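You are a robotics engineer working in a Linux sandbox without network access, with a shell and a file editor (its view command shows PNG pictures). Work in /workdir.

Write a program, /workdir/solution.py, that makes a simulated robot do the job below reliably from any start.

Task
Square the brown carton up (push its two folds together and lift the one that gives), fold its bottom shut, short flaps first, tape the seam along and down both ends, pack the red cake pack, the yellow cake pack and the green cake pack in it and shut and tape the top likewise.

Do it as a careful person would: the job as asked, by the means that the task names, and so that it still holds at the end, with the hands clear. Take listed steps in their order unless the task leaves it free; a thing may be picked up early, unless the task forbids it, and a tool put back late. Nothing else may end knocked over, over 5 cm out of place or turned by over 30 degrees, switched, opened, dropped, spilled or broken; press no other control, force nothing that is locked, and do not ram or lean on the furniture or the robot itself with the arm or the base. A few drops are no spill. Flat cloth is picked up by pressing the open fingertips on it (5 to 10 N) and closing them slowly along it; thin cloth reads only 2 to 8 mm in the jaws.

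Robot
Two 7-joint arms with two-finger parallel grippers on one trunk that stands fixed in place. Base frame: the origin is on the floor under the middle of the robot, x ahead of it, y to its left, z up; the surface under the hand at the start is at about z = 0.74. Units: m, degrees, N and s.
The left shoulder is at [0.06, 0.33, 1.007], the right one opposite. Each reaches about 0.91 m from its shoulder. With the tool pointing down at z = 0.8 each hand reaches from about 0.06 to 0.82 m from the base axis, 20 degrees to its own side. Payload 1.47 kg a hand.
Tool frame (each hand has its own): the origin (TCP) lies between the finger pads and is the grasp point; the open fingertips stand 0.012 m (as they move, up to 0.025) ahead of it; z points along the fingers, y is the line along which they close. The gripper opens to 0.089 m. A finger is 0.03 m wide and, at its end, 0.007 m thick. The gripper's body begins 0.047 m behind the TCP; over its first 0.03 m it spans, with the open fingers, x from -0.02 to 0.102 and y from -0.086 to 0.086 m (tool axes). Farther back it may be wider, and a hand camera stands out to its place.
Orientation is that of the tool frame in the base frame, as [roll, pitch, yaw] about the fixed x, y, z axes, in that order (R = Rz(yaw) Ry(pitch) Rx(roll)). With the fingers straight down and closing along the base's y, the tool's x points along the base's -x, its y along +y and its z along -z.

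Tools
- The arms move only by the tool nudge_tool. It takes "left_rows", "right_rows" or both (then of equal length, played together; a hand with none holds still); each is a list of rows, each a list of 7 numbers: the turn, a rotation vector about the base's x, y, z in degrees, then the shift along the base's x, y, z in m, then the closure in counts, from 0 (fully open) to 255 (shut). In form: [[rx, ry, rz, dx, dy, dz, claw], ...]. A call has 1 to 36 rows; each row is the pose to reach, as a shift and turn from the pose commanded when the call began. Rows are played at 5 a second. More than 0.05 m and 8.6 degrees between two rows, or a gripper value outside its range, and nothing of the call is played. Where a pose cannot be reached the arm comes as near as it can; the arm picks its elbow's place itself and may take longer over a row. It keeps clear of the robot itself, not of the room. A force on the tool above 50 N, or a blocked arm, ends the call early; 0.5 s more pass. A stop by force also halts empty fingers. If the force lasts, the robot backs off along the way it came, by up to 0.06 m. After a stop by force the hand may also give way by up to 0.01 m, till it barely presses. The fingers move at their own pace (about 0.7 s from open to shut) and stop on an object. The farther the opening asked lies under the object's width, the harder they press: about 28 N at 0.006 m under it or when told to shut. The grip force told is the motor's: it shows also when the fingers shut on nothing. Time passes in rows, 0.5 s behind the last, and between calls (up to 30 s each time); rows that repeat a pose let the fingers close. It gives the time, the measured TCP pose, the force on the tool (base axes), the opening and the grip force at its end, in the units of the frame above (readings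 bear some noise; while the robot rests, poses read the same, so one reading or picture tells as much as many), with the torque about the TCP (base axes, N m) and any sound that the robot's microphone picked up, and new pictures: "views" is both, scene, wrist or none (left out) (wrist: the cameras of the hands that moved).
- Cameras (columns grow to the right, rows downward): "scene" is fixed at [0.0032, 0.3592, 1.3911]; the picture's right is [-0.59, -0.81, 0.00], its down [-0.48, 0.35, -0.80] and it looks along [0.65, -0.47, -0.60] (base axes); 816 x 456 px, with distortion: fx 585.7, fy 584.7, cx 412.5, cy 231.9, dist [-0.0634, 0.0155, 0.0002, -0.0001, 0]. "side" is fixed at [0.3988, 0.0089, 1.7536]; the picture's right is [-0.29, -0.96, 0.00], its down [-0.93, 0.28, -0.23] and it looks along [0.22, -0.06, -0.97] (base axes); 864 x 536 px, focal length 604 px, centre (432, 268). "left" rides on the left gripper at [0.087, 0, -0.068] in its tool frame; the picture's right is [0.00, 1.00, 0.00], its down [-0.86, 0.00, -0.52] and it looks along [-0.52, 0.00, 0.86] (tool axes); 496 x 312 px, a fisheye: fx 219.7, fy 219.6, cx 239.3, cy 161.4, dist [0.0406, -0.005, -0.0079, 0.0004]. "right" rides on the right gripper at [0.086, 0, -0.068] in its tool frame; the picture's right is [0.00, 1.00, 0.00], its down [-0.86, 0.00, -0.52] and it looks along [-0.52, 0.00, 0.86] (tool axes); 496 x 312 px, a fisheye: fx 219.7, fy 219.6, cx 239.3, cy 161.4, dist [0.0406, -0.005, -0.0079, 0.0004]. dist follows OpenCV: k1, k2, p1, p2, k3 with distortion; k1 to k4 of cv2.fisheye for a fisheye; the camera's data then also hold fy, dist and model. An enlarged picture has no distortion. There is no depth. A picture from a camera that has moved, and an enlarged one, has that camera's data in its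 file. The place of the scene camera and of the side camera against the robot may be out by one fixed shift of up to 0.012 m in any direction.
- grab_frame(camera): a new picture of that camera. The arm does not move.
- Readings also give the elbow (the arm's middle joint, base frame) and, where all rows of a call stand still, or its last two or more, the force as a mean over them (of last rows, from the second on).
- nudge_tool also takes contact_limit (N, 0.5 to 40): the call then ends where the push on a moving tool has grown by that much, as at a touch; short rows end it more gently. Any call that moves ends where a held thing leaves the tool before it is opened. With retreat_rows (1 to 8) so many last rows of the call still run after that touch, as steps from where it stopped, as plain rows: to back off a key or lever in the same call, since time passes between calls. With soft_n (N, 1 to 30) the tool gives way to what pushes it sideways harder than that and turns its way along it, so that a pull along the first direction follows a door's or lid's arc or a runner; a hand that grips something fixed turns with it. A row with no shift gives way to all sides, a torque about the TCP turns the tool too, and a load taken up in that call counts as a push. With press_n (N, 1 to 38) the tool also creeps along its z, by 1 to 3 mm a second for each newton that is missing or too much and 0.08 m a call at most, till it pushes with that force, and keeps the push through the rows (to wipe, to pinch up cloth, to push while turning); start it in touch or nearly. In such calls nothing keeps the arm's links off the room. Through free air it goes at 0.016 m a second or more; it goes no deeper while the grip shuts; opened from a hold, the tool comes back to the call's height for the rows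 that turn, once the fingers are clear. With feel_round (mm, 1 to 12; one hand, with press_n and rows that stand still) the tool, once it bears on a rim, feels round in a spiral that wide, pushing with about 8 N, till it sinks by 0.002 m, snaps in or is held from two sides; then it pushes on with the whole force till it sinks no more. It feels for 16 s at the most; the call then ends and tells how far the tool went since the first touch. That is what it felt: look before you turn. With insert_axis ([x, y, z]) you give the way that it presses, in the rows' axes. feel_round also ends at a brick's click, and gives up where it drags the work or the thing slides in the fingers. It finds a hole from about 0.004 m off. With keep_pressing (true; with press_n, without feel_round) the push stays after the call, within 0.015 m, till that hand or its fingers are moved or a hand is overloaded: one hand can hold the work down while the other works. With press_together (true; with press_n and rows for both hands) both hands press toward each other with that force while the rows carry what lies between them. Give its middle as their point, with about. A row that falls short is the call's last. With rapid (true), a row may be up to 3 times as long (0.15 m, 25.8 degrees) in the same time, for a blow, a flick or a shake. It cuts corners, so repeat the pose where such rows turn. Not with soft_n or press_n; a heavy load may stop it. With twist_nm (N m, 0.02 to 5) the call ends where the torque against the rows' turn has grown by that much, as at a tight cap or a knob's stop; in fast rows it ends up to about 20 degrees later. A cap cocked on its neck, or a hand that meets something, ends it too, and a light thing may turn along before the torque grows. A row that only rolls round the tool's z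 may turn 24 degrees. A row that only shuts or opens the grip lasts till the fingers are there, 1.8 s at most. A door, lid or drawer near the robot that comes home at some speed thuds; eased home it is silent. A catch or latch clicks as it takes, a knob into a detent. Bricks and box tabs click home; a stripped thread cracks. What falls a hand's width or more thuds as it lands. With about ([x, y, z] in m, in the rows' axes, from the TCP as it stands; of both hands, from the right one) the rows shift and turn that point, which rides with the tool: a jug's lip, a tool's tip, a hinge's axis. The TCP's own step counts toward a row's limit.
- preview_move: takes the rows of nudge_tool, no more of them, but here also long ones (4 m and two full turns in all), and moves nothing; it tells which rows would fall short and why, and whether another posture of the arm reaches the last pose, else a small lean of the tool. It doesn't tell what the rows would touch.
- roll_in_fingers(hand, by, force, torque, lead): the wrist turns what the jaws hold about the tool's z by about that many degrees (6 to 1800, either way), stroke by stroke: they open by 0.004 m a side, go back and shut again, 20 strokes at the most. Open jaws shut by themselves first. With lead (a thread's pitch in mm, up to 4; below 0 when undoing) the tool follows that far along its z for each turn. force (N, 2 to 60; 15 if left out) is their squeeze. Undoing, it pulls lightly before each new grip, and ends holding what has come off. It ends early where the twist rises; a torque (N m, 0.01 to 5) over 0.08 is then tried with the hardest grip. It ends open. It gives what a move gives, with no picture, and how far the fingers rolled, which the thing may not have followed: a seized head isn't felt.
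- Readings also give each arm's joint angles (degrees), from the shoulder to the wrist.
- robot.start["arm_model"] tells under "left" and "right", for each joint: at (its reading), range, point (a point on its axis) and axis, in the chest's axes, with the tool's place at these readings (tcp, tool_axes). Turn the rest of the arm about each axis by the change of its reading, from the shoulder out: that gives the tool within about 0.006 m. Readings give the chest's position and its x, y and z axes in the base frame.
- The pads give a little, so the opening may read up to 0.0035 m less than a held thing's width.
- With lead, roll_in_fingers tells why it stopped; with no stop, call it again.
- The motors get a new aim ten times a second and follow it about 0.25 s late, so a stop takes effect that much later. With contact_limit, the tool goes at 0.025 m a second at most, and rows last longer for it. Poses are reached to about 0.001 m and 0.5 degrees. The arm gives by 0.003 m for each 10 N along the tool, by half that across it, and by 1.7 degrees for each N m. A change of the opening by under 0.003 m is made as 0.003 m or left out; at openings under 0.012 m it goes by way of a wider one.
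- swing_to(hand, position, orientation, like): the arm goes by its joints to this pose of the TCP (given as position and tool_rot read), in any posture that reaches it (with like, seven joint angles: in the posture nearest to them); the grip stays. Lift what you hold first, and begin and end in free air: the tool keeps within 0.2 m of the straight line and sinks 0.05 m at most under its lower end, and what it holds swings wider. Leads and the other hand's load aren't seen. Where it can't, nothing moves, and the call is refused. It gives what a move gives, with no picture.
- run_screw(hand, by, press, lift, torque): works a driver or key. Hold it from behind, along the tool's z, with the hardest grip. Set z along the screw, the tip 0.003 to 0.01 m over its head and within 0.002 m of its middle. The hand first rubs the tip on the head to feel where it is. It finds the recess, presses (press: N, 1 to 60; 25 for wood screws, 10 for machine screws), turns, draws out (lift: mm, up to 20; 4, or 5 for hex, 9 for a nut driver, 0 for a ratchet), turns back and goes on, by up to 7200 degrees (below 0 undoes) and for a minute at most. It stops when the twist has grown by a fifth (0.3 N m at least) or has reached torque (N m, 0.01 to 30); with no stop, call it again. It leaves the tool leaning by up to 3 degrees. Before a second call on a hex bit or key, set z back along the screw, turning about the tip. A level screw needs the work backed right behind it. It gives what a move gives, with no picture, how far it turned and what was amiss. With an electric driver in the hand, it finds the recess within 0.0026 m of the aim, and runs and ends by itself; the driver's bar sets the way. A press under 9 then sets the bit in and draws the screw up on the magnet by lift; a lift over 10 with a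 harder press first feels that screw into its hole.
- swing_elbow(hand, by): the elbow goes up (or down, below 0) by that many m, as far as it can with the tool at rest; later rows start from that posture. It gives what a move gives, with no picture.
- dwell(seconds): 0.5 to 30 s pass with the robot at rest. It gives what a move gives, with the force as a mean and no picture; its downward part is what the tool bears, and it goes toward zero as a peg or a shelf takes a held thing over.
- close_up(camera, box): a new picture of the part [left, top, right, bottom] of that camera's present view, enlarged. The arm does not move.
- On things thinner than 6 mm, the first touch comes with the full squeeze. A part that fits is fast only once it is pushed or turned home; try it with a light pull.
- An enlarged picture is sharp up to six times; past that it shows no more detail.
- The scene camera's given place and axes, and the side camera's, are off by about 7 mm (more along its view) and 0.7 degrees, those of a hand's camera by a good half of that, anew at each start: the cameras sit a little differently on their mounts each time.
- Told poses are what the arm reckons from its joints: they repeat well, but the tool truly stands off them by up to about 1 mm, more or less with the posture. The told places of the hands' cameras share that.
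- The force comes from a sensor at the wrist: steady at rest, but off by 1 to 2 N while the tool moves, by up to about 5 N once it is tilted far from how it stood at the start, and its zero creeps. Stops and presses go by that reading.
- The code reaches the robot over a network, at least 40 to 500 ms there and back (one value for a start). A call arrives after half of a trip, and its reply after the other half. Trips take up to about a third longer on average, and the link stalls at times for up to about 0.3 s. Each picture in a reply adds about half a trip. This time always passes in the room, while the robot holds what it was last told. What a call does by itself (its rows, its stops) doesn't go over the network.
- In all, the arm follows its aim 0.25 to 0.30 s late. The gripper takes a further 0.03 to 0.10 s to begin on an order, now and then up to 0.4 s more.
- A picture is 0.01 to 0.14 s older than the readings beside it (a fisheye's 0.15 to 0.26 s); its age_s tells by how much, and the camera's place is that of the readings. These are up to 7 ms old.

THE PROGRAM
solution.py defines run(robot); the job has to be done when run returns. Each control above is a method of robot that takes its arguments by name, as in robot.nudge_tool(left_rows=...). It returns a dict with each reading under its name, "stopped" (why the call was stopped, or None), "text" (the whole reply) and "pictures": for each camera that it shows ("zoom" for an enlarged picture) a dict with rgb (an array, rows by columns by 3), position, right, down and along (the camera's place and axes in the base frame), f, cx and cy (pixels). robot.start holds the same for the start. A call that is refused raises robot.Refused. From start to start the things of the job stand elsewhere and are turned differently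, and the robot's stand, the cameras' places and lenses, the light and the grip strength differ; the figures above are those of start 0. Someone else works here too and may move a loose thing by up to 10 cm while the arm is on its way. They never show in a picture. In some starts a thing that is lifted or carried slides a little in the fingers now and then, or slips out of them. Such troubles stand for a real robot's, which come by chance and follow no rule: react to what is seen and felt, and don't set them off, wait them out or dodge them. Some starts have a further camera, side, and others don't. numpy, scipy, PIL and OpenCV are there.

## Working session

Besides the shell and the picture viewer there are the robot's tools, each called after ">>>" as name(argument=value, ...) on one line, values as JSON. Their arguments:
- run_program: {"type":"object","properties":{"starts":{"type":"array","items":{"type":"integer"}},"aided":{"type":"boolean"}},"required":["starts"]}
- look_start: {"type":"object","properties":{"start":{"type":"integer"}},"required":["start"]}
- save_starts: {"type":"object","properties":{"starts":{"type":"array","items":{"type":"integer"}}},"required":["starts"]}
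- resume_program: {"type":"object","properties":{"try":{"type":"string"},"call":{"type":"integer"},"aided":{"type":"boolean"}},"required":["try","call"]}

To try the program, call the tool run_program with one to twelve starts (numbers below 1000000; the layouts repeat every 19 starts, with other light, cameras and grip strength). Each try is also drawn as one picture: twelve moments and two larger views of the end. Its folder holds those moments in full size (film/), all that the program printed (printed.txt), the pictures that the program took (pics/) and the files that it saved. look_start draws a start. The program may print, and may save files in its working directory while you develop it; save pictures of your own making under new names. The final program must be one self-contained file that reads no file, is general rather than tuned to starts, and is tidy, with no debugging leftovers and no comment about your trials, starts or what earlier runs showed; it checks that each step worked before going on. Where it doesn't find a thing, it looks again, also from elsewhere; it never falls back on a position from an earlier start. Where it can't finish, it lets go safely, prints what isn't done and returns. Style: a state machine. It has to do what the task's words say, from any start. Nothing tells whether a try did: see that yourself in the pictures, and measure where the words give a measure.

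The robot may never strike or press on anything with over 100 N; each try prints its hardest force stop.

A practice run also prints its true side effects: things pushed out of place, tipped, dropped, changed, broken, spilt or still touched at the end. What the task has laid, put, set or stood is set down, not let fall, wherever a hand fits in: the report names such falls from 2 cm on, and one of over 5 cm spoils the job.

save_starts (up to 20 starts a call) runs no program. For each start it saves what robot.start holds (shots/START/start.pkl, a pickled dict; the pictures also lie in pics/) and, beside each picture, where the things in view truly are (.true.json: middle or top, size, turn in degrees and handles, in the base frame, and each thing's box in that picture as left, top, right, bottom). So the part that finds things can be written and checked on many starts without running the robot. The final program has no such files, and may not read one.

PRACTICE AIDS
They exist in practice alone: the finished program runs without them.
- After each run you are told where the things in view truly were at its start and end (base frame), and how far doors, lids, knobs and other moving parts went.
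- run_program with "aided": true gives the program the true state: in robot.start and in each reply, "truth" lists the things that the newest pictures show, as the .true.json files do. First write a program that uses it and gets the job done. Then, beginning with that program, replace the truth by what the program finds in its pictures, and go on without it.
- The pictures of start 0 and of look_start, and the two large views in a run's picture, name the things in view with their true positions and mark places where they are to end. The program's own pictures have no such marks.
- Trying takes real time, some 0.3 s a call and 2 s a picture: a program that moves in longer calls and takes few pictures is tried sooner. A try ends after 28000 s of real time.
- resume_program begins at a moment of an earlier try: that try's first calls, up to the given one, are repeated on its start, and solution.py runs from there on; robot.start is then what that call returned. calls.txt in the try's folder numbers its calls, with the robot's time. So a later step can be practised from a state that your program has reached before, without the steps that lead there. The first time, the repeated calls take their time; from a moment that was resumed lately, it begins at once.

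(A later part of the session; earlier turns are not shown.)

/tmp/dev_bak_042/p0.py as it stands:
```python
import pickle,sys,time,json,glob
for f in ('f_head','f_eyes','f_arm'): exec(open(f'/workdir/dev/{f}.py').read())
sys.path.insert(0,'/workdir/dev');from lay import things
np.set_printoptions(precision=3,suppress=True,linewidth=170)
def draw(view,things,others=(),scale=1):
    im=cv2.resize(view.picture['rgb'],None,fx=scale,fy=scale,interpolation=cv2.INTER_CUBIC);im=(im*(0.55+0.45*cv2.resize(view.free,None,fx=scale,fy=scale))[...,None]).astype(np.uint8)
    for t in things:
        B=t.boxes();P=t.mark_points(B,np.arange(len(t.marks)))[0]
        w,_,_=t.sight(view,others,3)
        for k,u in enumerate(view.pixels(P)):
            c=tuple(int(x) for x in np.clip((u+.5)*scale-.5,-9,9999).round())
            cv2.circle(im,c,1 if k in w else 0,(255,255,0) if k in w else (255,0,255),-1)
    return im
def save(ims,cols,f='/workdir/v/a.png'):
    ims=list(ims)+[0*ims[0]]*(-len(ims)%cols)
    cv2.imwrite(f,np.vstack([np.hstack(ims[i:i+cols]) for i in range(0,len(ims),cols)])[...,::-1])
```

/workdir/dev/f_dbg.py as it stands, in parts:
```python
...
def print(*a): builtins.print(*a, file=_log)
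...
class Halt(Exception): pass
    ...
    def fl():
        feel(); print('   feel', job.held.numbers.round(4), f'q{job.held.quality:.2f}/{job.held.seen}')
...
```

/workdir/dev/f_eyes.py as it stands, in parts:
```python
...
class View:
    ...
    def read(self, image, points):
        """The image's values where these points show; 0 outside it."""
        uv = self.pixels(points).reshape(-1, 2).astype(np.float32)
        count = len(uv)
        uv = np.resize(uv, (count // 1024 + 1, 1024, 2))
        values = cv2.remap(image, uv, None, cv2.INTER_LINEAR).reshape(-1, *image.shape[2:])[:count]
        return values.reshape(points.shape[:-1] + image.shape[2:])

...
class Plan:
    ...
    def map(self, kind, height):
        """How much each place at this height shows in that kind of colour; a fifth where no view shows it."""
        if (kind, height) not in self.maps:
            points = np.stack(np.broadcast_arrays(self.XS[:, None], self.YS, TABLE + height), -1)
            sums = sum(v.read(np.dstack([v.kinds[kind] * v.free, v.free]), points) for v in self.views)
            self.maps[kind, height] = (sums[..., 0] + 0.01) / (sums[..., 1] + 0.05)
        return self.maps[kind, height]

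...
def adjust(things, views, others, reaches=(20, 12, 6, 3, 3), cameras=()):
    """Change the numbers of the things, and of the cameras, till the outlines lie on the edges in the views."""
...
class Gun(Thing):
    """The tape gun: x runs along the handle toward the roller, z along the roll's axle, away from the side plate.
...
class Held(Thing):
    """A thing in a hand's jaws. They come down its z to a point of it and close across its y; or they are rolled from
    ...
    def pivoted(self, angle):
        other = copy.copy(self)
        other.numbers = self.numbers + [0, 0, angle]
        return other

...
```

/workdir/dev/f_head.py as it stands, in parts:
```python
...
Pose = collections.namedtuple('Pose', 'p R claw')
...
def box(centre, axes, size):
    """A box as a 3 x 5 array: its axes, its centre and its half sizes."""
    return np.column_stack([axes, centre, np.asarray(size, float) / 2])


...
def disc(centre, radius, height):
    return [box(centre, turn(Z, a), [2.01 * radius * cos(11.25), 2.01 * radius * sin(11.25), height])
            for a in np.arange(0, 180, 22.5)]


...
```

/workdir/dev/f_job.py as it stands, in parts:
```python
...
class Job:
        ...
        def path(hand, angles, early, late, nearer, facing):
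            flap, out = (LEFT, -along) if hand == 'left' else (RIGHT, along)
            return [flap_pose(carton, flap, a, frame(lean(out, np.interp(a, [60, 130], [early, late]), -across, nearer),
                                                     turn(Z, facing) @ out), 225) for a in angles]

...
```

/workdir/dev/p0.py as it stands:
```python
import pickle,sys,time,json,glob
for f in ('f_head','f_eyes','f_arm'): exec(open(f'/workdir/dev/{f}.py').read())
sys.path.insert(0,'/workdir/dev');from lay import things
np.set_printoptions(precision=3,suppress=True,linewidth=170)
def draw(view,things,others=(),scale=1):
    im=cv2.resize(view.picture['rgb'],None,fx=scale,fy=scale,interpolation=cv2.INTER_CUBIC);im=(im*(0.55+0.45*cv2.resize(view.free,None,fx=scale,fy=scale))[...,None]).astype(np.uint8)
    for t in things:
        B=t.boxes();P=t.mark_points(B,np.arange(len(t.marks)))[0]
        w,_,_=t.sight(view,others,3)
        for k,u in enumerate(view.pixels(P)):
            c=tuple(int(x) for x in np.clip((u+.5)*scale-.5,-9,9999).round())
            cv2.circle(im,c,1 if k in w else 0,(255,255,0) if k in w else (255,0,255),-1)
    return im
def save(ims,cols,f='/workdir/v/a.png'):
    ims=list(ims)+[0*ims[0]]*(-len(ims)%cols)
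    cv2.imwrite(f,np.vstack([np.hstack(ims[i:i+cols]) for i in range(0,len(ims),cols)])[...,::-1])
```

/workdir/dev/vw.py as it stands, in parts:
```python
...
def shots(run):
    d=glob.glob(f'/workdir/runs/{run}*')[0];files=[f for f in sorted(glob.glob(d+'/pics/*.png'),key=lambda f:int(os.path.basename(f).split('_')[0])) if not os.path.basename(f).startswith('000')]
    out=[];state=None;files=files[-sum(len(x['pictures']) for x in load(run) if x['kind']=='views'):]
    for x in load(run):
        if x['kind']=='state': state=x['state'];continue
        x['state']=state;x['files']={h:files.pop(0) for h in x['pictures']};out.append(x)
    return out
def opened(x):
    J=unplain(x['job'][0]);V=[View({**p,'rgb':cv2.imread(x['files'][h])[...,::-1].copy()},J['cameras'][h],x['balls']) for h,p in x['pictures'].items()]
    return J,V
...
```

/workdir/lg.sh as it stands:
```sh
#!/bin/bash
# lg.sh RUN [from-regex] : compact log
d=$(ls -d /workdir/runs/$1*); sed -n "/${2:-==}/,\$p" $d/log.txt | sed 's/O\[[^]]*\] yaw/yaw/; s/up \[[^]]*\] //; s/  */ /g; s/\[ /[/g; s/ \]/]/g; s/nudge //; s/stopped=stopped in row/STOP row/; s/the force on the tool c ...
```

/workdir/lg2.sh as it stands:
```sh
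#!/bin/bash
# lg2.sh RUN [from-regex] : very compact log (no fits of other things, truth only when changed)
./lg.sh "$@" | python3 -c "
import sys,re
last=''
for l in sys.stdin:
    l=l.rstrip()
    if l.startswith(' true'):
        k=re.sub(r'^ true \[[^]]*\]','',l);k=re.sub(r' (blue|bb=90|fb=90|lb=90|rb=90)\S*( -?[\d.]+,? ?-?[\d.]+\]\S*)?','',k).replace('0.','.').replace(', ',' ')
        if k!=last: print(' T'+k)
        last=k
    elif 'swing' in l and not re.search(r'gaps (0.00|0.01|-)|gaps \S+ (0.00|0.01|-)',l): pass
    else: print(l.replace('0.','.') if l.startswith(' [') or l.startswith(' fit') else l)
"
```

```bash
cd /workdir && ./lg2.sh 050_start18 "== tape call 261" | sed -n '1,/== recover/p' | grep -v "fit [Gryg]" | sed 's/red\[.*//; s/ t=[0-9]*//' | cut -c1-150
```

```text
== tape call 261 cpu=62
 T C[.585 -.119 .866] yaw -73.1 tilt .1 th 88.9 bb=34 bt=2 fb=53 lb=88 rb=87 
 feel [0.001 0.001 -0.076] q0.64/79
 plan left (0.06, -40, 50, 180) [0.2 1.5 0.6 1.5] [-18. 76. 87. 60. -28. 78. -74.]
 plan left (0.075, 45, -1) [0.4 1.1 1.5 1.5] [-44. 48. 89. 112. -36. 31. -21.]
 fit Carton[.586 -.12][-73. 9.4 86.5 86.7 56.4 34.9] q.87/134
 feel [0.001 0.001 -0.076] q0.64/79
 [279] L[.559 -.033 .946] F[.2 -1.2 8.4] w.0556 g0
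 [280] L[.559 -.033 .94] F[.4 -1.5 9.2] w.0556 g0
 [281] L[.559 -.033 .939] F[-.7 -.7 16.4] w.0564 g2
 [282] L[.559 -.033 .938] F[-1.6 1.1 19.7] w.0571 g4
 [283] R[.626 -.262 1.077] F[-.4 -.9 -3.7] w.0221 g28
 [284] R[.625 -.257 1.077] F[-.1 -1.5 -3.6] w.0221 g28
 [285] R[.625 -.254 1.077] F[.3 -3.6 -3.7] w.0221 g28
 [286] R[.624 -.25 1.078] F[1. -5.5 -3.4] w.0221 g28
 [287] R[.623 -.249 1.077] F[1.6 -6. -4.2] w.0221 g27
 [288] R[.622 -.247 1.077] F[1.8 -6.9 -3.6] w.0223 g28
 [289] R[.622 -.247 1.123] F[1.2 -6.3 -4.4] w.0223 g28
 [290] R[.622 -.246 1.124] F[1.6 -7.2 -3.9] w.0223 g28
 [291] R[.627 -.262 1.077] F[-.5 -.7 -3.8] w.0221 g28
 [292] R[.625 -.257 1.077] F[-.2 -1.1 -3.7] w.0221 g28
 [293] R[.624 -.254 1.077] F[.7 -3.9 -3.5] w.0221 g28
 [294] R[.623 -.25 1.077] F[1.4 -5.7 -3.5] w.0221 g28
 [295] R[.622 -.247 1.077] F[1.7 -6.6 -3.3] w.0223 g28
 [296] R[.622 -.245 1.077] F[1.7 -7.8 -2.9] w.0223 g28
 [297] R[.621 -.244 1.123] F[1.5 -6.7 -4.4] w.0223 g28
 [298] R[.621 -.243 1.124] F[1.4 -7.9 -3.5] w.0223 g28
 [299] R[.627 -.262 1.077] F[-.4 -.6 -3.6] w.0221 g28
 [300] R[.626 -.256 1.077] F[.2 -2. -3.9] w.0221 g28
 [301] R[.625 -.252 1.077] F[.7 -4.8 -3.7] w.0221 g28
 [302] R[.624 -.248 1.077] F[1.4 -6.7 -3.6] w.0223 g28
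 [303] R[.623 -.245 1.077] F[1.9 -7.7 -3.3] w.0223 g28
 [304] R[.622 -.243 1.077] F[2.3 -8. -3.1] w.0228 g28
 [305] R[.621 -.242 1.077] F[2.5 -8.4 -3.1] w.0228 g28
 [306] R[.621 -.241 1.123] F[1.8 -7.9 -4.4] w.0228 g28
 [307] R[.621 -.24 1.124] F[1.8 -8.3 -3.8] w.0228 g28
 [308] R[.621 -.24 1.146] F[-.2 -.8 -3.9] w.0221 g28
 [309] R[.621 -.241 1.144] F[-.1 -.8 -3.9] w.0221 g28
 [310] R[.621 -.24 1.142] F[. -.6 -3.1] w.0221 g28
 [311] R[.62 -.24 1.142] F[-.1 -1.3 2.5] w.0221 g28
 [312] R[.62 -.24 1.142] F[.1 -1.3 2.9] w.0221 g28
 [313] R[.62 -.241 1.142] F[-.6 -1.5 4.4] w.0221 g28
 [314] R[.602 -.181 1.143] F[.2 -1.7 4.1] w.0221 g28
 [315] R[.584 -.12 1.14] F[.3 -1.5 4.] w.0221 g27
 [316] L[.554 -.019 .958] F[-.5 -.1 2.] w.0552 g0 STOP row 4 (left hand): the held thing left the tool
 [317] L[.553 -.012 .974] F[-.4 1.2 .3] w.0548 g0
 [319] swing left [-47. 49. 84. 12. -36. 23. -24.] -> [-18. 76. 87. 6. -28. 78. -74.] 3.2s gaps -.009 .041
 [320] L[.635 -.024 .981] F[-.3 .1 .4] w.0100 g0
 [321] L[.624 -.028 .945] F[-.2 .5 .1] w.0100 g0
 [322] L[.624 -.028 .941] F[-1. .7 3.8] w.0100 g0
 [323] L[.624 -.028 .941] F[-2.4 2.6 1.8] w.0100 g0
 [324] L[.625 -.027 .941] F[-2.8 4.1 18.5] w.0100 g0
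 [325] R[.584 -.119 1.14] F[-.2 -.8 .6] w.0221 g28
 [326] R[.583 -.119 1.14] F[-.7 -.7 4.7] w.0221 g28
 [327] R[.561 -.044 1.13] F[.1 -1.3 3.1] w.0221 g28
 [328] R[.561 -.043 1.13] F[-.3 -1.4 4.7] w.0221 g28
 [329] R[.538 .035 1.109] F[1.1 -6. 1.5] w.0221 g28
 [330] R[.538 .036 1.109] F[. -5.4 3.4] w.0221 g28
 [331] R[.537 .036 1.109] F[.4 -4.9 5.1] w.0221 g28
 [332] R[.513 .111 1.087] F[-.8 -.8 5.2] w.0228 g28
 [333] R[.507 .132 1.077] F[-.1 -1.5 -3.6] w.0221 g28
 [334] R[.508 .127 1.078] F[-.8 .2 -3.6] w.0221 g27 heard=rip
 [335] R[.509 .124 1.077] F[-1.3 1.9 -3.6] w.0221 g28
 [336] R[.51 .121 1.079] F[-1.6 4. -3.2] w.0221 g28
 [337] R[.51 .118 1.078] F[-1.7 3.3 -3.5] w.0223 g28
 [338] R[.511 .115 1.078] F[-2.2 4. -3.9] w.0223 g28
 [339] R[.511 .113 1.079] F[-2.4 5.1 -3.4] w.0223 g28
 [340] R[.511 .112 1.079] F[-2.6 5.9 -2.9] w.0223 g28
 [341] R[.512 .112 1.036] F[-2.5 5.7 -2.9] w.0228 g28 heard=rip
 [342] R[.512 .112 1.036] F[-2.6 6. -3.2] w.0228 g28
 [343] R[.494 .176 1.134] F[-.3 -1.3 -3.7] w.0221 g29 heard=snap
 [344] L[.633 -.025 .971] F[-.3 .5 -.2] w.0100 g0 STOP row 4 (left hand): the held thing left the tool
 [345] L[.636 -.024 .981] F[-.3 .6 -.1] w.0100 g0
== return_gun call 345 cpu=64
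 [346] swing left [-18. 75. 87. 6. -28. 78. -74.] -> [-57. 38. 49. 84. -61. 102. -85.] 2.1s gaps .027 .014
 [350] L[.45 .45 1.02] F[-.4 .3 .1] w.0883 g0
 T C[.59 -.122 .866] yaw -74.3 tilt .1 th 91.9 fb=45 rb=89 
 feel [-0.004 0.002 2.307] q0.67/81
 [358] R[.603 -.562 .787] F[-.5 -1.2 -4.] w.0221 g28
 [359] R[.603 -.562 .773] F[-.1 -1.1 -1.5] w.0221 g28 STOP row 6 (right hand): touch
 [360] R[.603 -.562 .774] F[-.5 -.8 .6] w.0468 g0
 [361] R[.603 -.56 .874] F[-.4 -.8 .6] w.0468 g0
== check_tape call 361 cpu=69
 [370] R[.576 -.295 1.101] F[-.5 -.1 .] w.0888 g0
 T C[.59 -.122 .866] yaw -74.3 tilt .0 th 91.9 bb=53 bt=2 fb=45 lb=89 rb=89 
 fit Carton[.589 -.117][-74.4 87. 9. 9. 95.6 54.4] q.79/349
check_tape: the carton is not seen shut
== recover call 373 cpu=70
```

```bash
cd /workdir && ls runs/050_start18/film; grep -n "^ *\(27[6-9]\|28[0-3]\|31[4-6]\|329\)\b" runs/050_start18/calls.txt | cut -c1-150; ls runs/050_start18/pics | sed -n 1,200p | tr '\n' ' ' | cut -c1-1500
```

```text
00_0s.png
01_33s.png
02_76s.png
03_113s.png
04_157s.png
05_219s.png
06_346s.png
07_479s.png
08_624s.png
09_733s.png
10_861s.png
11_958s.png
276:276 495.9 s grab_frame
277:277 497.7 s dwell
278:278 498.0 s grab_frame
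279:279 501.0 s nudge_tool
280:280 502.2 s nudge_tool
281:281 503.4 s nudge_tool
282:282 504.4 s nudge_tool
283:283 506.0 s nudge_tool
314:314 548.7 s nudge_tool
315:315 551.5 s nudge_tool
316:316 553.3 s nudge_tool
329:329 574.2 s nudge_tool
000_left.json 000_left.png 000_right.json 000_right.png 000_scene.json 000_scene.png 000_side.json 000_side.png 002_left.json 002_left.png 003_right.json 003_right.png 018_left.json 018_left.png 020_right.json 020_right.png 026_left.json 026_left.png 027_right.json 027_right.png 036_left.json 036_left.png 037_right.json 037_right.png 042_left.json 042_left.png 061_left.json 061_left.png 066_left.json 066_left.png 080_left.json 080_left.png 086_left.json 086_left.png 101_left.json 101_left.png 106_right.json 106_right.png 123_left.json 123_left.png 124_right.json 124_right.png 134_left.json 134_left.png 135_right.json 135_right.png 165_left.json 165_left.png 166_right.json 166_right.png 171_left.json 171_left.png 185_left.json 185_left.png 186_right.json 186_right.png 200_left.json 200_left.png 201_right.json 201_right.png 217_left.json 217_left.png 218_right.json 218_right.png 228_left.json 228_left.png 229_right.json 229_right.png 239_left.json 239_left.png 240_right.json 240_right.png 255_left.json 255_left.png 256_right.json 256_right.png 287_left.json 287_left.png 288_right.json 288_right.png 291_right.json 291_right.png 300_right.json 300_right.png 306_right.json 306_right.png 320_left.json 320_left.png 322_right.json 322_right.png 406_right.json 406_right.png 422_left.json 422_left.png 423_right.json 423_right.png 427_left.json 427_left.png 428_right.json 428_right.png 433_left.json 433_left.png 434_right.json 434_right.png 437_right.json 437_right.png 445_right.json 44
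```

```bash
cd /workdir && cat dev/vw.py; cat > dev/v1.py <<'E'
# v1.py RUN n1 n2 .. : show the views whose call numbers lie nearest, with the job's things drawn
exec(open('/workdir/dev/vw.py').read())
S=list(shots(sys.argv[1]));ims=[]
a=[x for x in sys.argv[2:] if not x.startswith('-')]
for n in map(int,a):
    x=min(S,key=lambda x:abs(max(x['n'].values())-n));J,V=opened(x);print(x['n'])
    for v in V: ims.append(draw(v,[] if '-r' in sys.argv else [J['carton'],J['gun'],*J['packs']],(),2 if '-2' in sys.argv else 1))
save(ims,2 if '-2' in sys.argv else 3)
E
python3 dev/v1.py 050_start18 276 278 373 -r -2
```

```text
"""offline access to the views of a run: V(run) -> list of dicts with .views (View objects), job state"""
import pickle,sys,time,json,glob,os
for f in ('f_head','f_eyes','f_arm','f_hands','f_job'): exec(compile(open(f'/workdir/dev/{f}.py').read(),f,'exec'))
_d=open('/workdir/dev/f_dbg.py').read();exec(_d[_d.index('def plain'):_d.index('class Spy')]);exec(_d[_d.index('def tell'):_d.index('def snapshot')])
sys.path.insert(0,'/workdir');from go import load
np.set_printoptions(precision=3,suppress=True,linewidth=170)
_p=open('/workdir/dev/p0.py').read();exec(_p[_p.index('def draw'):])
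def shots(run):
    d=glob.glob(f'/workdir/runs/{run}*')[0];files=[f for f in sorted(glob.glob(d+'/pics/*.png'),key=lambda f:int(os.path.basename(f).split('_')[0])) if not os.path.basename(f).startswith('000')]
    out=[];state=None;files=files[-sum(len(x['pictures']) for x in load(run) if x['kind']=='views'):]
    for x in load(run):
        if x['kind']=='state': state=x['state'];continue
        x['state']=state;x['files']={h:files.pop(0) for h in x['pictures']};out.append(x)
    return out
def opened(x):
    J=unplain(x['job'][0]);V=[View({**p,'rgb':cv2.imread(x['files'][h])[...,::-1].copy()},J['cameras'][h],x['balls']) for h,p in x['pictures'].items()]
    return J,V
def at(run,n): return opened([x for x in shots(run) if n in x['n'].values()][0])
{'left': 276}
{'right': 278}
{'left': 372, 'right': 373}
```

View /workdir/v/a.png

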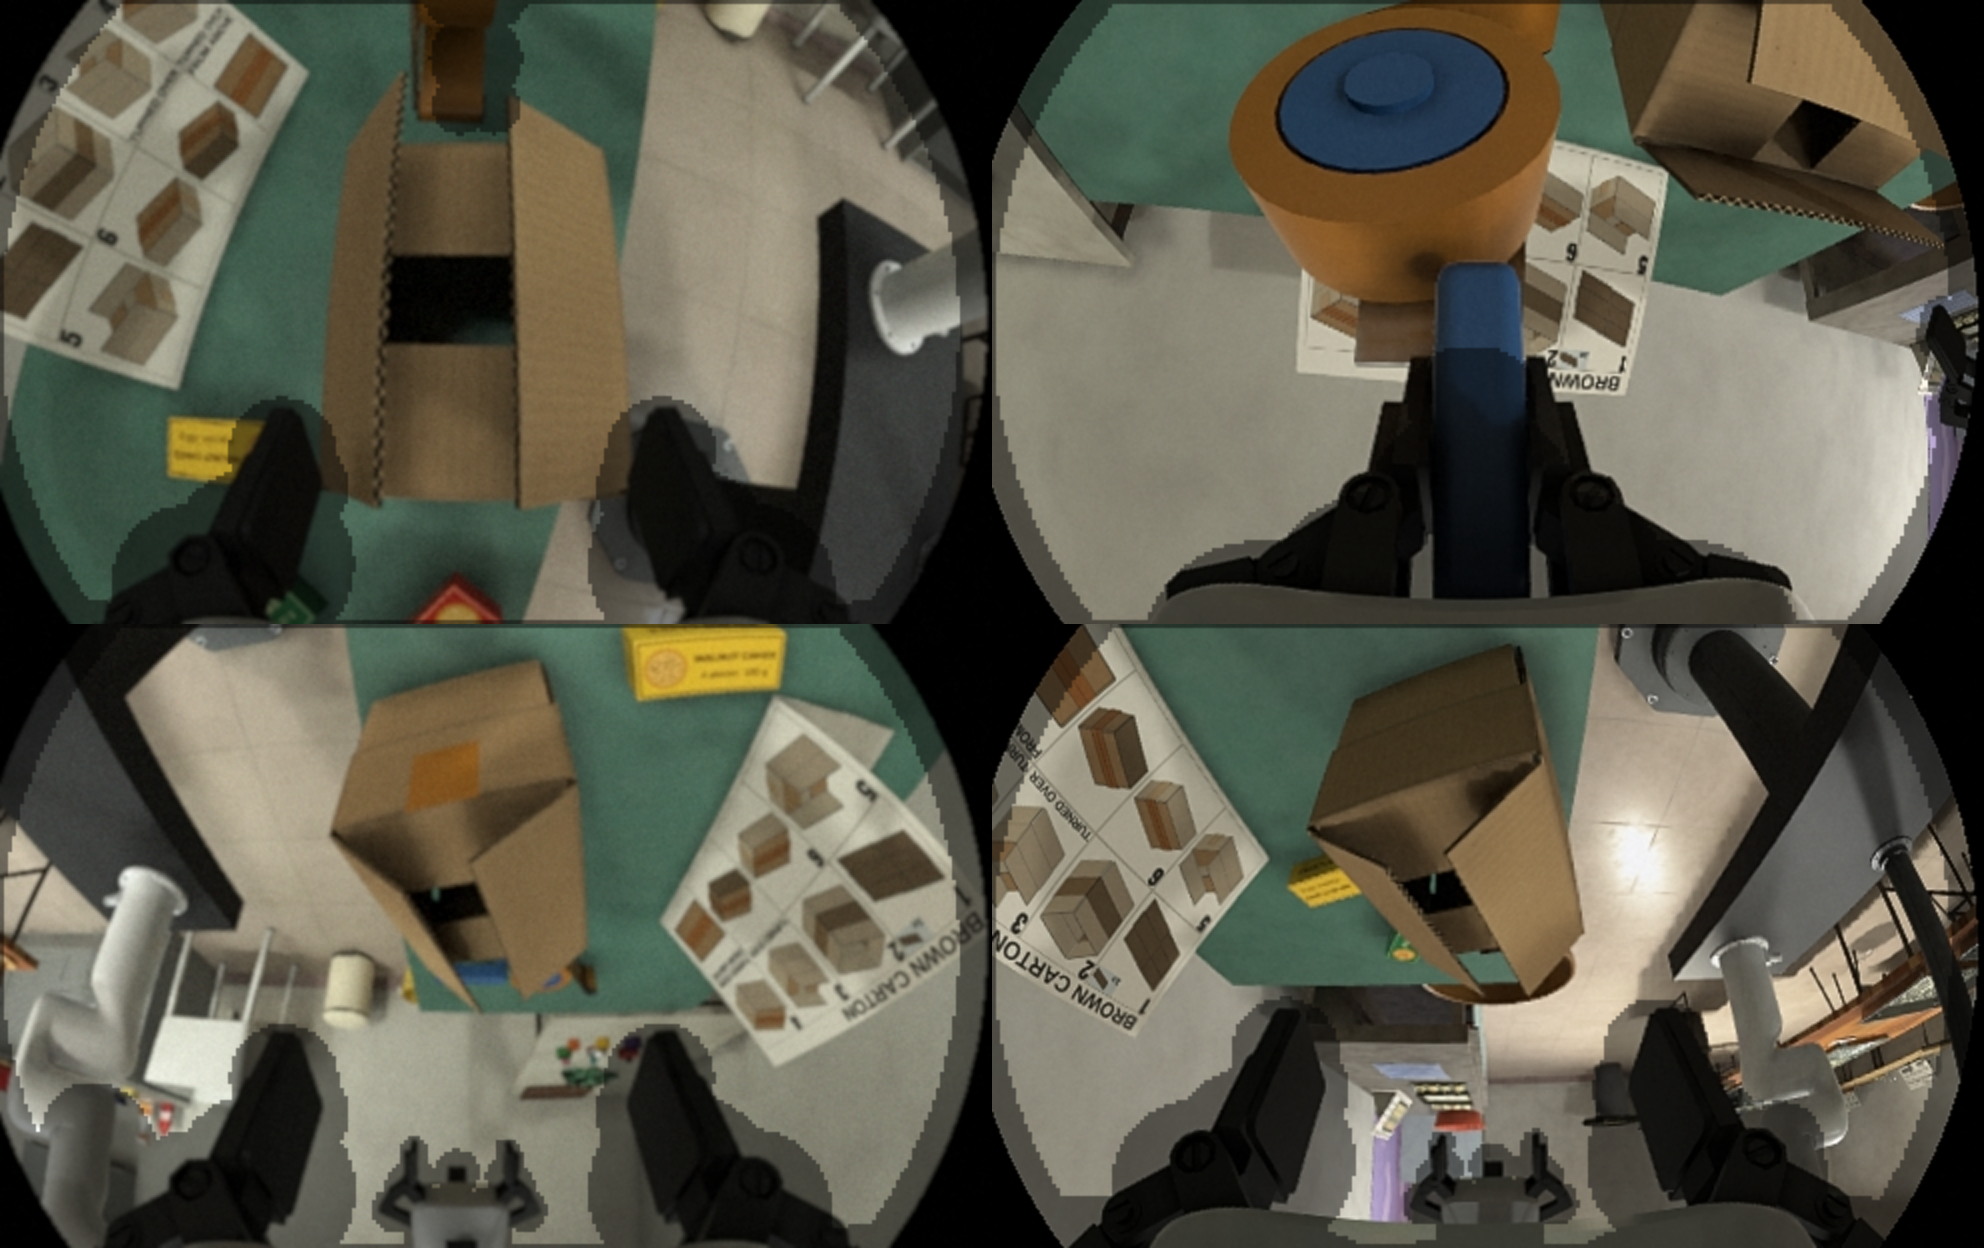

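```bash
cd /workdir && sed -n '/== take_gun call 238/,/\[283\]/p' runs/050_start18/log.txt | grep -v "fit [ryg]" | cut -c1-210 | sed 's/  */ /g; s/red\[.*//' ; cat > dev/s3.py <<'E'
import re,glob,sys
for d in sorted(glob.glob(f'/workdir/runs/{sys.argv[1]}*')):
    txt=open(d+'/log.txt').read()
    for seg in re.split(r'(?m)^== ',txt):
        if not seg.startswith('tape'): continue
        opts=re.findall(r'plan left (\([^)]*\))',seg);fl=re.search(r'th (\S+) (.*?) (red|yel|gre|blu)',seg)
        s=''
        for l in seg.split('\n'):
            if m:=re.search(r'nudge t=\d+ ([LR])\[([^]]*)\]',l): s+=(m[1].lower() if 'heard' not in l else 'S' if 'snap' in l else str(l.count('rip')))
        z=re.findall(r'nudge t=\d+ L\[[^]]* (\S+) *\] F\[[^]]* (\S+) *\] w(\S+)',seg)
        if s: print(d[-7:],opts[1:],fl and fl[1],fl and re.sub(r'[lr].=\S+','',fl[2]),s.replace('r','.'))
E
python3 dev/s3.py 050
```

```text
== take_gun call 238 t=428 cpu=52
 [240] nudge t=431 R[ 0.581 -0.208 1.147] F[-0.6 0.1 0. ] w0.0888 g0 
 [243] nudge t=437 L[ 0.465 -0.054 1.128] F[-0.1 0. 0. ] w0.0888 g0 
 true [245, 246] C[ 0.585 -0.119 0.866] O[ 0.585 -0.117] yaw -73.1 up [-0. -1. 0.] tilt 0.1 th 88.9 bb=34 bt=2 fb=53 lb=88 rb=87 
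 fit Gun[ 0.68 -0.54][-1.836 0. 0. 0. ] q0.80/100
 fit Carton[ 0.586 -0.119][-73. 91. 87. 86.7 56. 35.4] q0.82/309
 true [249] C[ 0.585 -0.119 0.866] O[ 0.585 -0.117] yaw -73.1 up [-0. -1. 0.] tilt 0.1 th 88.9 bb=34 bt=2 fb=53 lb=88 rb=87 
 fit Carton[ 0.586 -0.121][-72.6 91. 87. 86.7 53.5 65. ] q0.91/86
 fit Gun[ 0.681 -0.542][1.467 0. 0. 0. ] q0.83/117
 [255] nudge t=463 R[ 0.607 -0.561 0.87 ] F[-0.2 -0.8 0.4] w0.0679 g0 
 true [257] C[ 0.585 -0.119 0.866] O[ 0.585 -0.117] yaw -73.1 up [-0. -1. 0.] tilt 0.0 th 88.9 bb=34 fb=53 lb=88 rb=87 
 fit Gun[ 0.681 -0.544][1.312 0. 0. 0. ] q0.59/130
 [258] nudge t=466 R[ 0.607 -0.562 0.825] F[-0.3 -0.6 0.5] w0.0679 g0 
 [259] nudge t=469 R[ 0.606 -0.562 0.77 ] F[-0.1 -0.8 0.4] w0.0679 g0 
 [260] nudge t=471 R[ 0.606 -0.562 0.77 ] F[-0.5 -1.1 1. ] w0.0221 g28 
 [261] nudge t=473 R[ 0.606 -0.562 0.815] F[-0.3 -0.8 -3.9] w0.0221 g28 
== tape call 261 t=473 cpu=62
 true [263] C[ 0.585 -0.119 0.866] O[ 0.585 -0.117] yaw -73.1 up [-0. -1. 0.] tilt 0.1 th 88.9 bb=34 bt=2 fb=53 lb=88 rb=87 
 feel [ 0.001 0.001 -0.076] q0.64/79
 plan left (0.06, -40, 50, 180) [0.2 1.5 0.6 1.5] [-18. 76. 87. 60. -28. 78. -74.]
 plan left (0.075, 45, -1) [0.4 1.1 1.5 1.5] [-44. 48. 89. 112. -36. 31. -21.]
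 [270] swing right [ -3. 27. -24. 120. 115. 29. -128.] -> [ 92. -23. -100. 151. 46. -26. -93.] 6.1s gaps 0.040 0.294 GOT [ 93. -21. -102. 152. 41. -24. -87.]
 true [276] C[ 0.585 -0.119 0.866] O[ 0.585 -0.117] yaw -73.1 up [ 0. -1. 0.] tilt 0.1 th 88.9 bb=34 bt=2 fb=53 lb=88 rb=87 
 fit Carton[ 0.586 -0.12 ][-73. 90.4 86.5 86.7 56.4 34.9] q0.87/134
 true [278] C[ 0.585 -0.119 0.866] O[ 0.585 -0.117] yaw -73.1 up [-0. -1. 0.] tilt 0.1 th 88.9 bb=34 bt=2 fb=53 lb=88 rb=87 
 feel [ 0.001 0.001 -0.076] q0.64/79
 [279] nudge t=501 L[ 0.559 -0.033 0.946] F[ 0.2 -1.2 8.4] w0.0556 g0 
 [280] nudge t=502 L[ 0.559 -0.033 0.94 ] F[ 0.4 -1.5 9.2] w0.0556 g0 
 [281] nudge t=503 L[ 0.559 -0.033 0.939] F[-0.7 -0.7 16.4] w0.0564 g2 
 [282] nudge t=504 L[ 0.559 -0.033 0.938] F[-1.6 1.1 19.7] w0.0571 g4 
 [283] nudge t=506 R[ 0.626 -0.262 1.077] F[-0.4 -0.9 -3.7] w0.0221 g28 
start10 ['(0.06, 45, 1)'] 88.5 bb=53 bt=2 fb=53 ft=2   llll......1......112lllllll..221....1...
start10 ['(0.06, 45, 1)'] 88.4 bb=90 bt=1 fb=90 ft=1  lll.........
start10 ['(0.075, 35, 1)'] 88.3 bb=90 bt=1 fb=90  llll........
start10 ['(0.075, 35, 1)'] 88.4 bb=90 bt=1 fb=90   llll........ll....l
start11 ['(0.075, 45, 1)'] 87.7 bb=53 bt=2 fb=53 ft=2   lll......1......1.1.2lllllll..212....1.....
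start11 ['(0.075, 45, 1)'] 87.6 bb=90 bt=1 fb=90 ft=1  lll........1........1....12lllllll..21.2....1....
start11 ['(0.075, 45, -1)'] 87.6 bb=90 bt=1 fb=90   llll........
start11 ['(0.06, 45, 1)'] 87.6 bb=90 bt=53 fb=90 ft=53    lll...1...
start11 ['(0.075, 45, 1)'] 87.6 bb=90 bt=49 fb=90 ft=53    lll..1..SS.
start11 ['(0.075, 45, -1)'] 87.6 bb=90 bt=51 fb=90 ft=53    lll..1...1.lS....l
start12 ['(0.06, 45, 1)'] 88.4 bb=53 fb=53 ft=2   llll.....1......1..1..1lllllll..221....1...1.Sl
start12 ['(0.06, 45, 1)'] 88.3 bb=90 bt=53 fb=90 ft=53    lll..1..S.......112llllll2.21....1..S..Sl
start13 ['(0.075, 45, -1)'] 88.3 bb=53 bt=2 fb=53 ft=2   llll......1......112.lllllll..221....1..1..Sl
start13 ['(0.075, 45, 1)'] 88.1 bb=90 bt=53 fb=90 ft=53    llll..1..S......112lllllll..321....1..S..Sl
start14 ['(0.075, 45, -1)'] 87.7 bb=53 fb=53   llll.....1.......112.lllllll..212...1..1..Sl
start14 [] 87.6 bb=90 bt=53 fb=90 ft=34     ......
start15 ['(0.075, 45, 1)'] 88.4 bb=53 fb=53 ft=2    llll......1......1.12lllllll..221....1......1...S...l
start15 ['(0.06, 45, 1)'] 88.2 bb=90 bt=53 fb=90 ft=42    lll..1..S......1.11lllllll..222....1...
start15 ['(0.06, 45, 1)'] 88.2 bb=90 bt=90 fb=90 ft=90    llll..1......S........1...11lllllll..212....1..
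start15 ['(0.06, 45, 1)'] 88.2 bb=90 bt=90 fb=90 ft=90    llll..1......
start16 ['(0.06, 45, 1)'] 88.7 bb=53 bt=2 fb=53 ft=1   llll..1..2..........12.lllllll.1321.....1..
start16 ['(0.075, 45, 1)'] 88.6 bb=90 bt=1 fb=90  llll...1.2..........11lllllll1.221....1...1.Sl
start16 ['(0.06, 45, 1)'] 88.6 bb=90 bt=53 fb=90 ft=53     llll..1S.S.........12lllllll1.221....1..S....l
start18 ['(0.075, 45, -1)'] 88.9 bb=34 bt=2 fb=53   llll.................................lllllll.........1......1.Sll
start18 [] 91.9 bb=53 fb=45   ......
_start7 ['(0.075, 35, -1)'] 88.3 bb=53 fb=53 ft=2   lll...1.2..........11lllllll..221...1.....1.Sl
_start9 ['(0.075, 35, -1)'] 87.7 bb=44 fb=53   lll..1...2..........12.lllllll..2.21....1....1.Sl
_start9 ['(0.075, 45, 1)'] 87.6 bb=90 bt=53 ft=53     lll..S..S1........12lllllll..221....1...S.Sl
```

```bash
cd /workdir && python3 dev/v1.py 050_start18 263 278 >/dev/null; cat > dev/v2.py <<'E'
# v2.py RUN : held-thing fits
exec(open('/workdir/dev/vw.py').read())
ims=[]
for run in sys.argv[1:]:
  for x in shots(run):
    J,V=opened(x);h=J['held']
    if h and list(x['n'])==[h.hand] and x['state'] in('tape','return_gun') and len(ims)<6:
        P=x['pictures'][h.hand];v=V[0]
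        A=v.told_axes;Rc=np.column_stack([[0,1,0],[-.857,0,-.515],[-.515,0,.857]]);R=A@Rc.T;h.tool=Pose(P['position']-R@[.086,0,-.068],R,255)
        f=h.pivoted(0);adjust([f],V,[],(16,10,5,3,3));print(run,x['n'],h.numbers,f.numbers,f.quality,f.seen)
        ims.append(draw(v,[f],(),2)[:420,200:800])
save(ims,3)
E
python3 dev/v2.py 050_start18
```

```text
050_start18 {'right': 263} [0. 0. 0.] [ 0.001  0.001 -0.259] 0.611764705882353 80
050_start18 {'right': 278} [ 0.001  0.001 -0.076] [-0.001  0.005  3.346] 0.5333333333333333 85
050_start18 {'right': 357} [ 0.001  0.001 -0.076] [-0.003  0.003  2.159] 0.6627906976744186 81
050_start18 {'right': 400} [0. 0. 0.] [ 0.002  0.001 -0.375] 0.6 80
050_start18 {'right': 436} [0. 0. 0.] [ 0.001  0.001 -0.859] 0.5930232558139535 81
050_start18 {'right': 472} [0. 0. 0.] [ 0.001  0.002 -0.439] 0.6470588235294118 80
```

View /workdir/v/a.png

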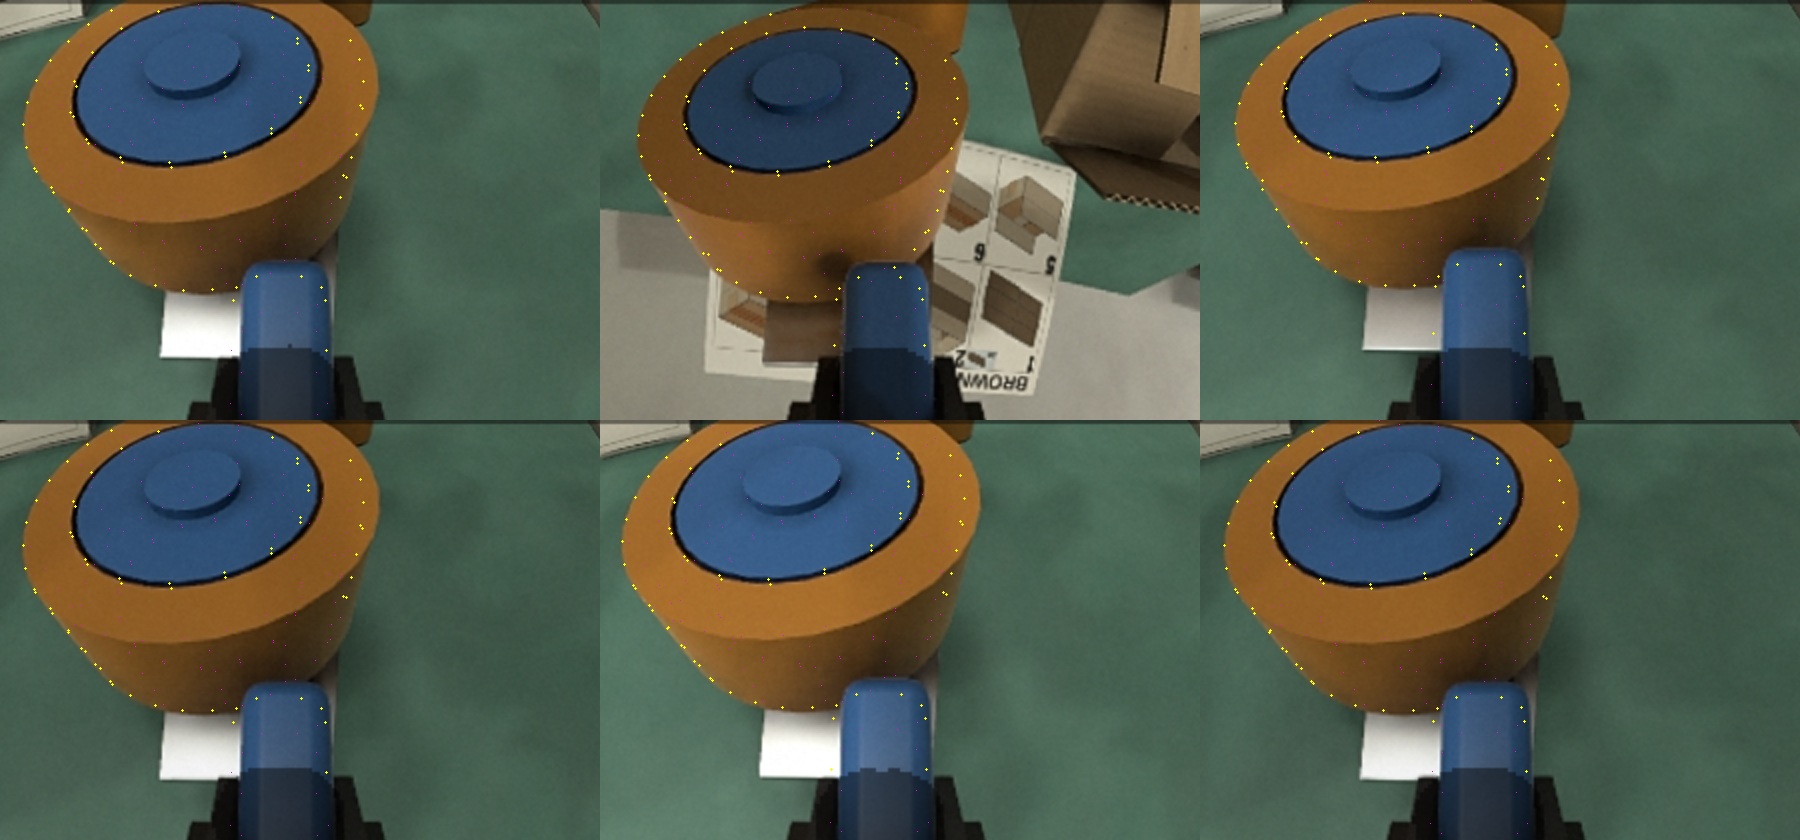

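```bash
cd /workdir && sed -n 166,333p dev/f_eyes.py
```

```text
class Thing:
    """A model made of boxes, each with its kind of colour. Its numbers begin with x, y and yaw."""
    name, spread, tolerance = 'thing', np.array([0.05, 0.05, 20]), 0.007
    yaws, period, least_seen = np.arange(-180, 0, 6), 180, 25

    def __init__(self, *numbers):
        self.numbers = np.array(numbers, float)
        self.quality = self.seen = 0
        self.kinds = np.array([kind for kind, _ in self.parts()])
        self.marks = np.array([[i, axis, *np.insert(signs, axis, (2 * k + 1) / count - 1)]
                               for i, (kind, b) in enumerate(self.parts()) if kind
                               for axis, count in enumerate(np.rint(b[:, 4] / 0.006).astype(int))
                               for signs in itertools.product((-1.0, 1.0), repeat=2) for k in range(count)])

    def parts(self):
        """Kinds and boxes, in its own frame. The boxes of a kind make one outline, in the colour that is its first word.

        A box without a kind only hides what is behind it."""
        raise NotImplementedError

    def pattern(self):
        """What it shows from above: kinds of colour, heights, rectangles in its own frame, and weights."""
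        raise NotImplementedError

    def pose(self):
        return turn(Z, self.numbers[2]), np.array([*self.numbers[:2], TABLE])

    def boxes(self):
        return placed([b for _, b in self.parts()], *self.pose())

    def bulk(self):
        """The boxes to keep clear of."""
        return self.boxes()

    def middle(self):
        return self.boxes()[0, :, 3]

    def found(self):
        return self.quality > 0.55 and self.seen >= self.least_seen

    def merit(self):
        return self.quality ** 2 * self.seen ** 0.5

    def looks_right(self, views):
        """Whether the outline that was found is this thing's and not another's."""
        return True

    def shapes(self):
        """Other shapes that it may have taken."""
        return []

    def apart_from(self, other):
        x, y, yaw = self.numbers[:3] - other.numbers[:3]
        return np.hypot(x, y) > self.tolerance or abs(yaw) > 6

    def become(self, other):
        vars(self).update(vars(other))

    def mark_points(self, boxes, which):
        """Places along the boxes' edges, and the directions of those edges."""
        marks = self.marks[which]
        b = boxes[marks[:, 0].astype(int)]
        return (b[:, :, 3] + np.einsum('nij,nj->ni', b[:, :, :3], marks[:, 2:] * b[:, :, 4]),
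                b[np.arange(len(b)), :, marks[:, 1].astype(int)])

    def sight(self, view, others, reach):
        """Which marks lie on an outline found in the view, the planes through the camera in which it was found,
        and how many marks should show."""
        boxes, (eye, axes) = self.boxes(), view.pose()
        chosen, planes, due = [np.zeros(0, int)], [np.zeros((0, 3))], 0
        for kind in sorted(set(self.kinds) - {''}):
            which = np.flatnonzero(self.kinds[self.marks[:, 0].astype(int)] == kind)
            points, along = self.mark_points(boxes, which)
            across = np.cross(along, unit(points - eye))
            slanted, across = np.linalg.norm(across, axis=1) > 0.3, unit(across + 1e-9)
            hits = np.isfinite([first_hit(eye, unit(points + s * across - eye), boxes[self.kinds == kind])
                                for s in (-0.006, -0.0015, 0.0015, 0.006)])
            side = (np.array([1, 1, -1, -1]) @ hits / 2).astype(int) * slanted
            which, points, along, outward = (a[side != 0] for a in (which, points, along, across * side[:, None]))
            hiding = [*others, *boxes[self.kinds != kind]]
            clear = np.all([first_hit(eye, unit(points + s * outward - eye), hiding) > np.linalg.norm(points - eye, axis=1) - 0.006
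                            for s in (-0.004, 0.004)], axis=0)
            if clear.any():
                offset, found, shows = view.edges(kind.split()[0], points, outward, reach)
                chosen.append(which[found & clear])
                planes.append((unit(np.cross(along, points + offset[:, None] * outward - eye)) @ axes)[found & clear])
                due += (shows & clear).sum()
        return np.concatenate(chosen), np.concatenate(planes), due


def adjust(things, views, others, reaches=(20, 12, 6, 3, 3), cameras=()):
    """Change the numbers of the things, and of the cameras, till the outlines lie on the edges in the views."""
    owners = [*things, *cameras]
    first, spread = (np.concatenate([getattr(o, name) for o in owners]) for name in ('numbers', 'spread'))
    cuts = np.cumsum([len(o.numbers) for o in owners])[:-1]

    def misses(change):
        for owner, numbers in zip(owners, np.split(first + change * spread, cuts)):
            owner.numbers = numbers
        poses, found = [v.pose() for v in views], []
        for thing, sights in zip(things, sightings):
            boxes, parts = thing.boxes(), []
            for view, (eye, axes), (which, planes, _) in zip(views, poses, sights):
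                lines = thing.mark_points(boxes, which)[0] - eye
                parts.append((lines @ axes * planes).sum(1) / view.grain(lines))
            found.append(np.concatenate(parts))
        return found

    change, one = np.zeros(len(first)), np.eye(len(first))
    for reach in reaches:
        sightings = [[t.sight(v, [*others, *(b for u in things if u is not t for b in u.boxes())], reach) for v in views]
                     for t in things]
        miss = np.concatenate(misses(change))
        slope = np.array([np.concatenate(misses(change + 0.01 * e)) - miss for e in one]) / 0.01
        step = 0 * change
        for scale in (1, 0.5, 0.3, 0.2, 0.2):
            weighted = slope * 0.5 / (1 + ((miss + step @ slope) / (scale * reach)) ** 2)
            step = np.linalg.solve(weighted @ slope.T + one, -weighted @ miss - change)
        change = change + step
        left = misses(change)
    for thing, sights, miss in zip(things, sightings, left):
        thing.seen = sum(due for _, _, due in sights)
        thing.quality = (np.abs(miss) < 1.5).sum() / (thing.seen + 5)


def locate(thing, views, others, table, reach):
    """A copy of the thing, fitted where it was or wherever else within reach of there it fits better."""
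    was, fits = thing.numbers, []
    for x, y, yaw in [was[:3], *Plan(views).candidates(thing, table, reach)]:
        fit = copy.copy(thing)
        fit.numbers = np.array([x, y, was[2] + wrap(yaw - was[2], thing.period), *was[3:]])
        adjust([fit], views, others)
        fit.quality *= fit.looks_right(views)
        fits.append(fit)
    return max(fits, key=Thing.merit)


class Pack(Thing):
    """A cake pack, lying on a face or on a long side, on the table or on the carton's floor."""

    def __init__(self, colour, x, y, yaw, size=PACK):
        self.colour, self.name, self.size, self.floor = colour, colour + ' pack', size, 0.0
        super().__init__(x, y, yaw)

    def parts(self):
        return [('pack', box([0, 0, self.size[2] / 2], EYE, self.size))]

    def pose(self):
        return turn(Z, self.numbers[2]), np.array([*self.numbers[:2], TABLE + self.floor])

    def shapes(self):
        return [Pack(self.colour, *self.numbers, self.size[[0, 2, 1]])]

    def balls(self):
        return np.array([(s, 0, self.size[2] / 2, 0.034) for s in (-0.042, 0, 0.042)])

    def looks_right(self, views):
        b, spots = self.boxes()[0], np.array(list(itertools.product(np.linspace(-0.8, 0.8, 7), (-0.6, 0, 0.6), [1])))
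        top = b[:, 3] + (spots * b[:, 4]) @ b[:, :3].T
        shown = {colour: sum(v.read(v.kinds[colour] * v.free, top).sum() for v in views) for colour in PACKS}
        return shown[self.colour] == max(shown.values()) > 2

    def pattern(self):
        (u, v), top = self.size[:2] / 2, self.floor + self.size[2]
        return [(self.colour, top, (-u, u, -v, v), 1), (self.colour, self.floor, (-u, u, -v, v), 0.5),
                ('pack', top, (-u, u, -v, v), 0.5),
                (self.colour, top, (-u - 0.03, u + 0.03, -v - 0.03, v + 0.03), -0.5)]
```

```bash
cd /workdir && sed -n '/^def disc/,/^def corners/p' dev/f_head.py; cat > dev/v3.py <<'E'
exec(open('/workdir/dev/vw.py').read())
class H2(Held):
    spread=np.array([1e-4,1e-4,.1,.003,.003,.003,.003,.003,.003,.003,.003,.01])
    def parts(s):
        n=s.numbers if len(s.numbers)>3 else np.zeros(12)
        c=Gun.ROLL+[n[7],n[8],0]
        return [('blue', box(Gun.HANDLE+[n[11]/2,n[9],0], EYE, [0.123+n[11], 0.022, 0.028+n[10]])),
                *((f'blue hub {k}', b) for k in (-1, 1) for b in disc(c + k * (0.024+n[6]) * Z, 0.0365+n[5], 0.002)),
                *(('tape', b) for b in disc(c, 0.0525+n[3], 0.048+2*n[4])),*Gun.parts()[-3:]]
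    def grip(s):
        n=s.numbers;s.numbers=n[:3];r=Held.grip(s);s.numbers=n;return r
out=[]
for d in sorted(glob.glob('/workdir/runs/050*')+glob.glob('/workdir/runs/048*')):
  run=os.path.basename(d);k=0
  for x in shots(run+'/')if 0 else shots(run):
    if x['state']!='tape' or list(x['n'])!=['right']: continue
    J,V=opened(x);h=J['held']
    if not h or h.numbers.any() or k>=1: continue
    k+=1
    P=x['pictures'][h.hand];v=V[0]
    A=v.told_axes;Rc=np.column_stack([[0,1,0],[-.857,0,-.515],[-.515,0,.857]]);R=A@Rc.T;h.tool=Pose(P['position']-R@[.086,0,-.068],R,255)
    f=H2(h.thing,h.hand,h.point,h.pitch);f.tool=h.tool;f.numbers=np.zeros(12);adjust([f],V,[],(16,10,5,3,3));out.append(f.numbers);print(run,(f.numbers[3:]*1000).round(1),round(f.quality,2),f.seen)
print(np.median(out,0)[3:]*1000)
E
python3 dev/v3.py
```

```text
def disc(centre, radius, height):
    return [box(centre, turn(Z, a), [2.01 * radius * cos(11.25), 2.01 * radius * sin(11.25), height])
            for a in np.arange(0, 180, 22.5)]


def corners(boxes):
048_start1 [-1.7  0.8 -0.2 -0.9  1.2 -2.3 -1.7  0.1  5.5] 0.55 78
048_start2 [ 0.6  0.1 -0.  -0.1  0.7 -1.9 -1.2 -0.1  5.4] 0.83 82
048_start3 [ 1.7  2.1  1.5  0.4  0.6 -0.9 -0.6 -0.1  3.3] 0.61 71
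048_start4 [ 0.3  0.6 -0.  -0.2  0.9 -2.8 -2.3  0.   5. ] 0.77 81
048_start5 [ 1.2  1.5  0.9  0.3  0.8 -2.  -1.3 -0.1  3.6] 0.66 86
048_start6 [ 0.9  0.6  0.4  0.1  0.7 -1.1 -0.4 -0.2  5. ] 0.82 86
050_start10 [ 1.7  1.5  1.3  0.5  0.5 -2.1 -2.2  0.   3.1] 0.64 78
050_start11 [ 0.1  1.5 -0.2  0.8  1.8 -0.2 -0.4  0.   6.9] 0.82 75
050_start12 [ 0.9  1.8  0.7  0.9  1.8 -2.1 -2.   0.1  5.4] 0.64 78
050_start13 [ 1.7  1.2  1.3 -0.1  0.2 -1.4 -1.5  0.1  2. ] 0.72 82
050_start14 [-0.1  0.1 -0.4 -0.1  0.7 -3.2 -2.2  0.   5.4] 0.63 82
050_start15 [ 0.4  1.  -0.   0.1  1.4 -1.3 -1.2  0.2  5.7] 0.83 79
050_start16 [-0.5  0.8  0.  -0.1  2.4 -3.4 -2.7  0.   6.8] 0.7 78
050_start17 [ 1.6  0.   1.1 -1.  -1.8 -2.4 -2.2 -0.1  0.2] 0.64 86
050_start18 [ 1.4  0.3  1.  -0.7 -1.2 -2.  -1.3 -0.3  1.3] 0.8 79
050_start7 [-0.2  1.4  0.7 -0.2  1.8 -1.1 -1.9  0.1  5. ] 0.7 69
050_start9 [-0.3  0.4 -0.5  0.3  1.2 -3.9 -3.   0.1  6.8] 0.84 80
[ 0.582  0.846  0.361 -0.06   0.751 -2.046 -1.662  0.042  5.043]
```

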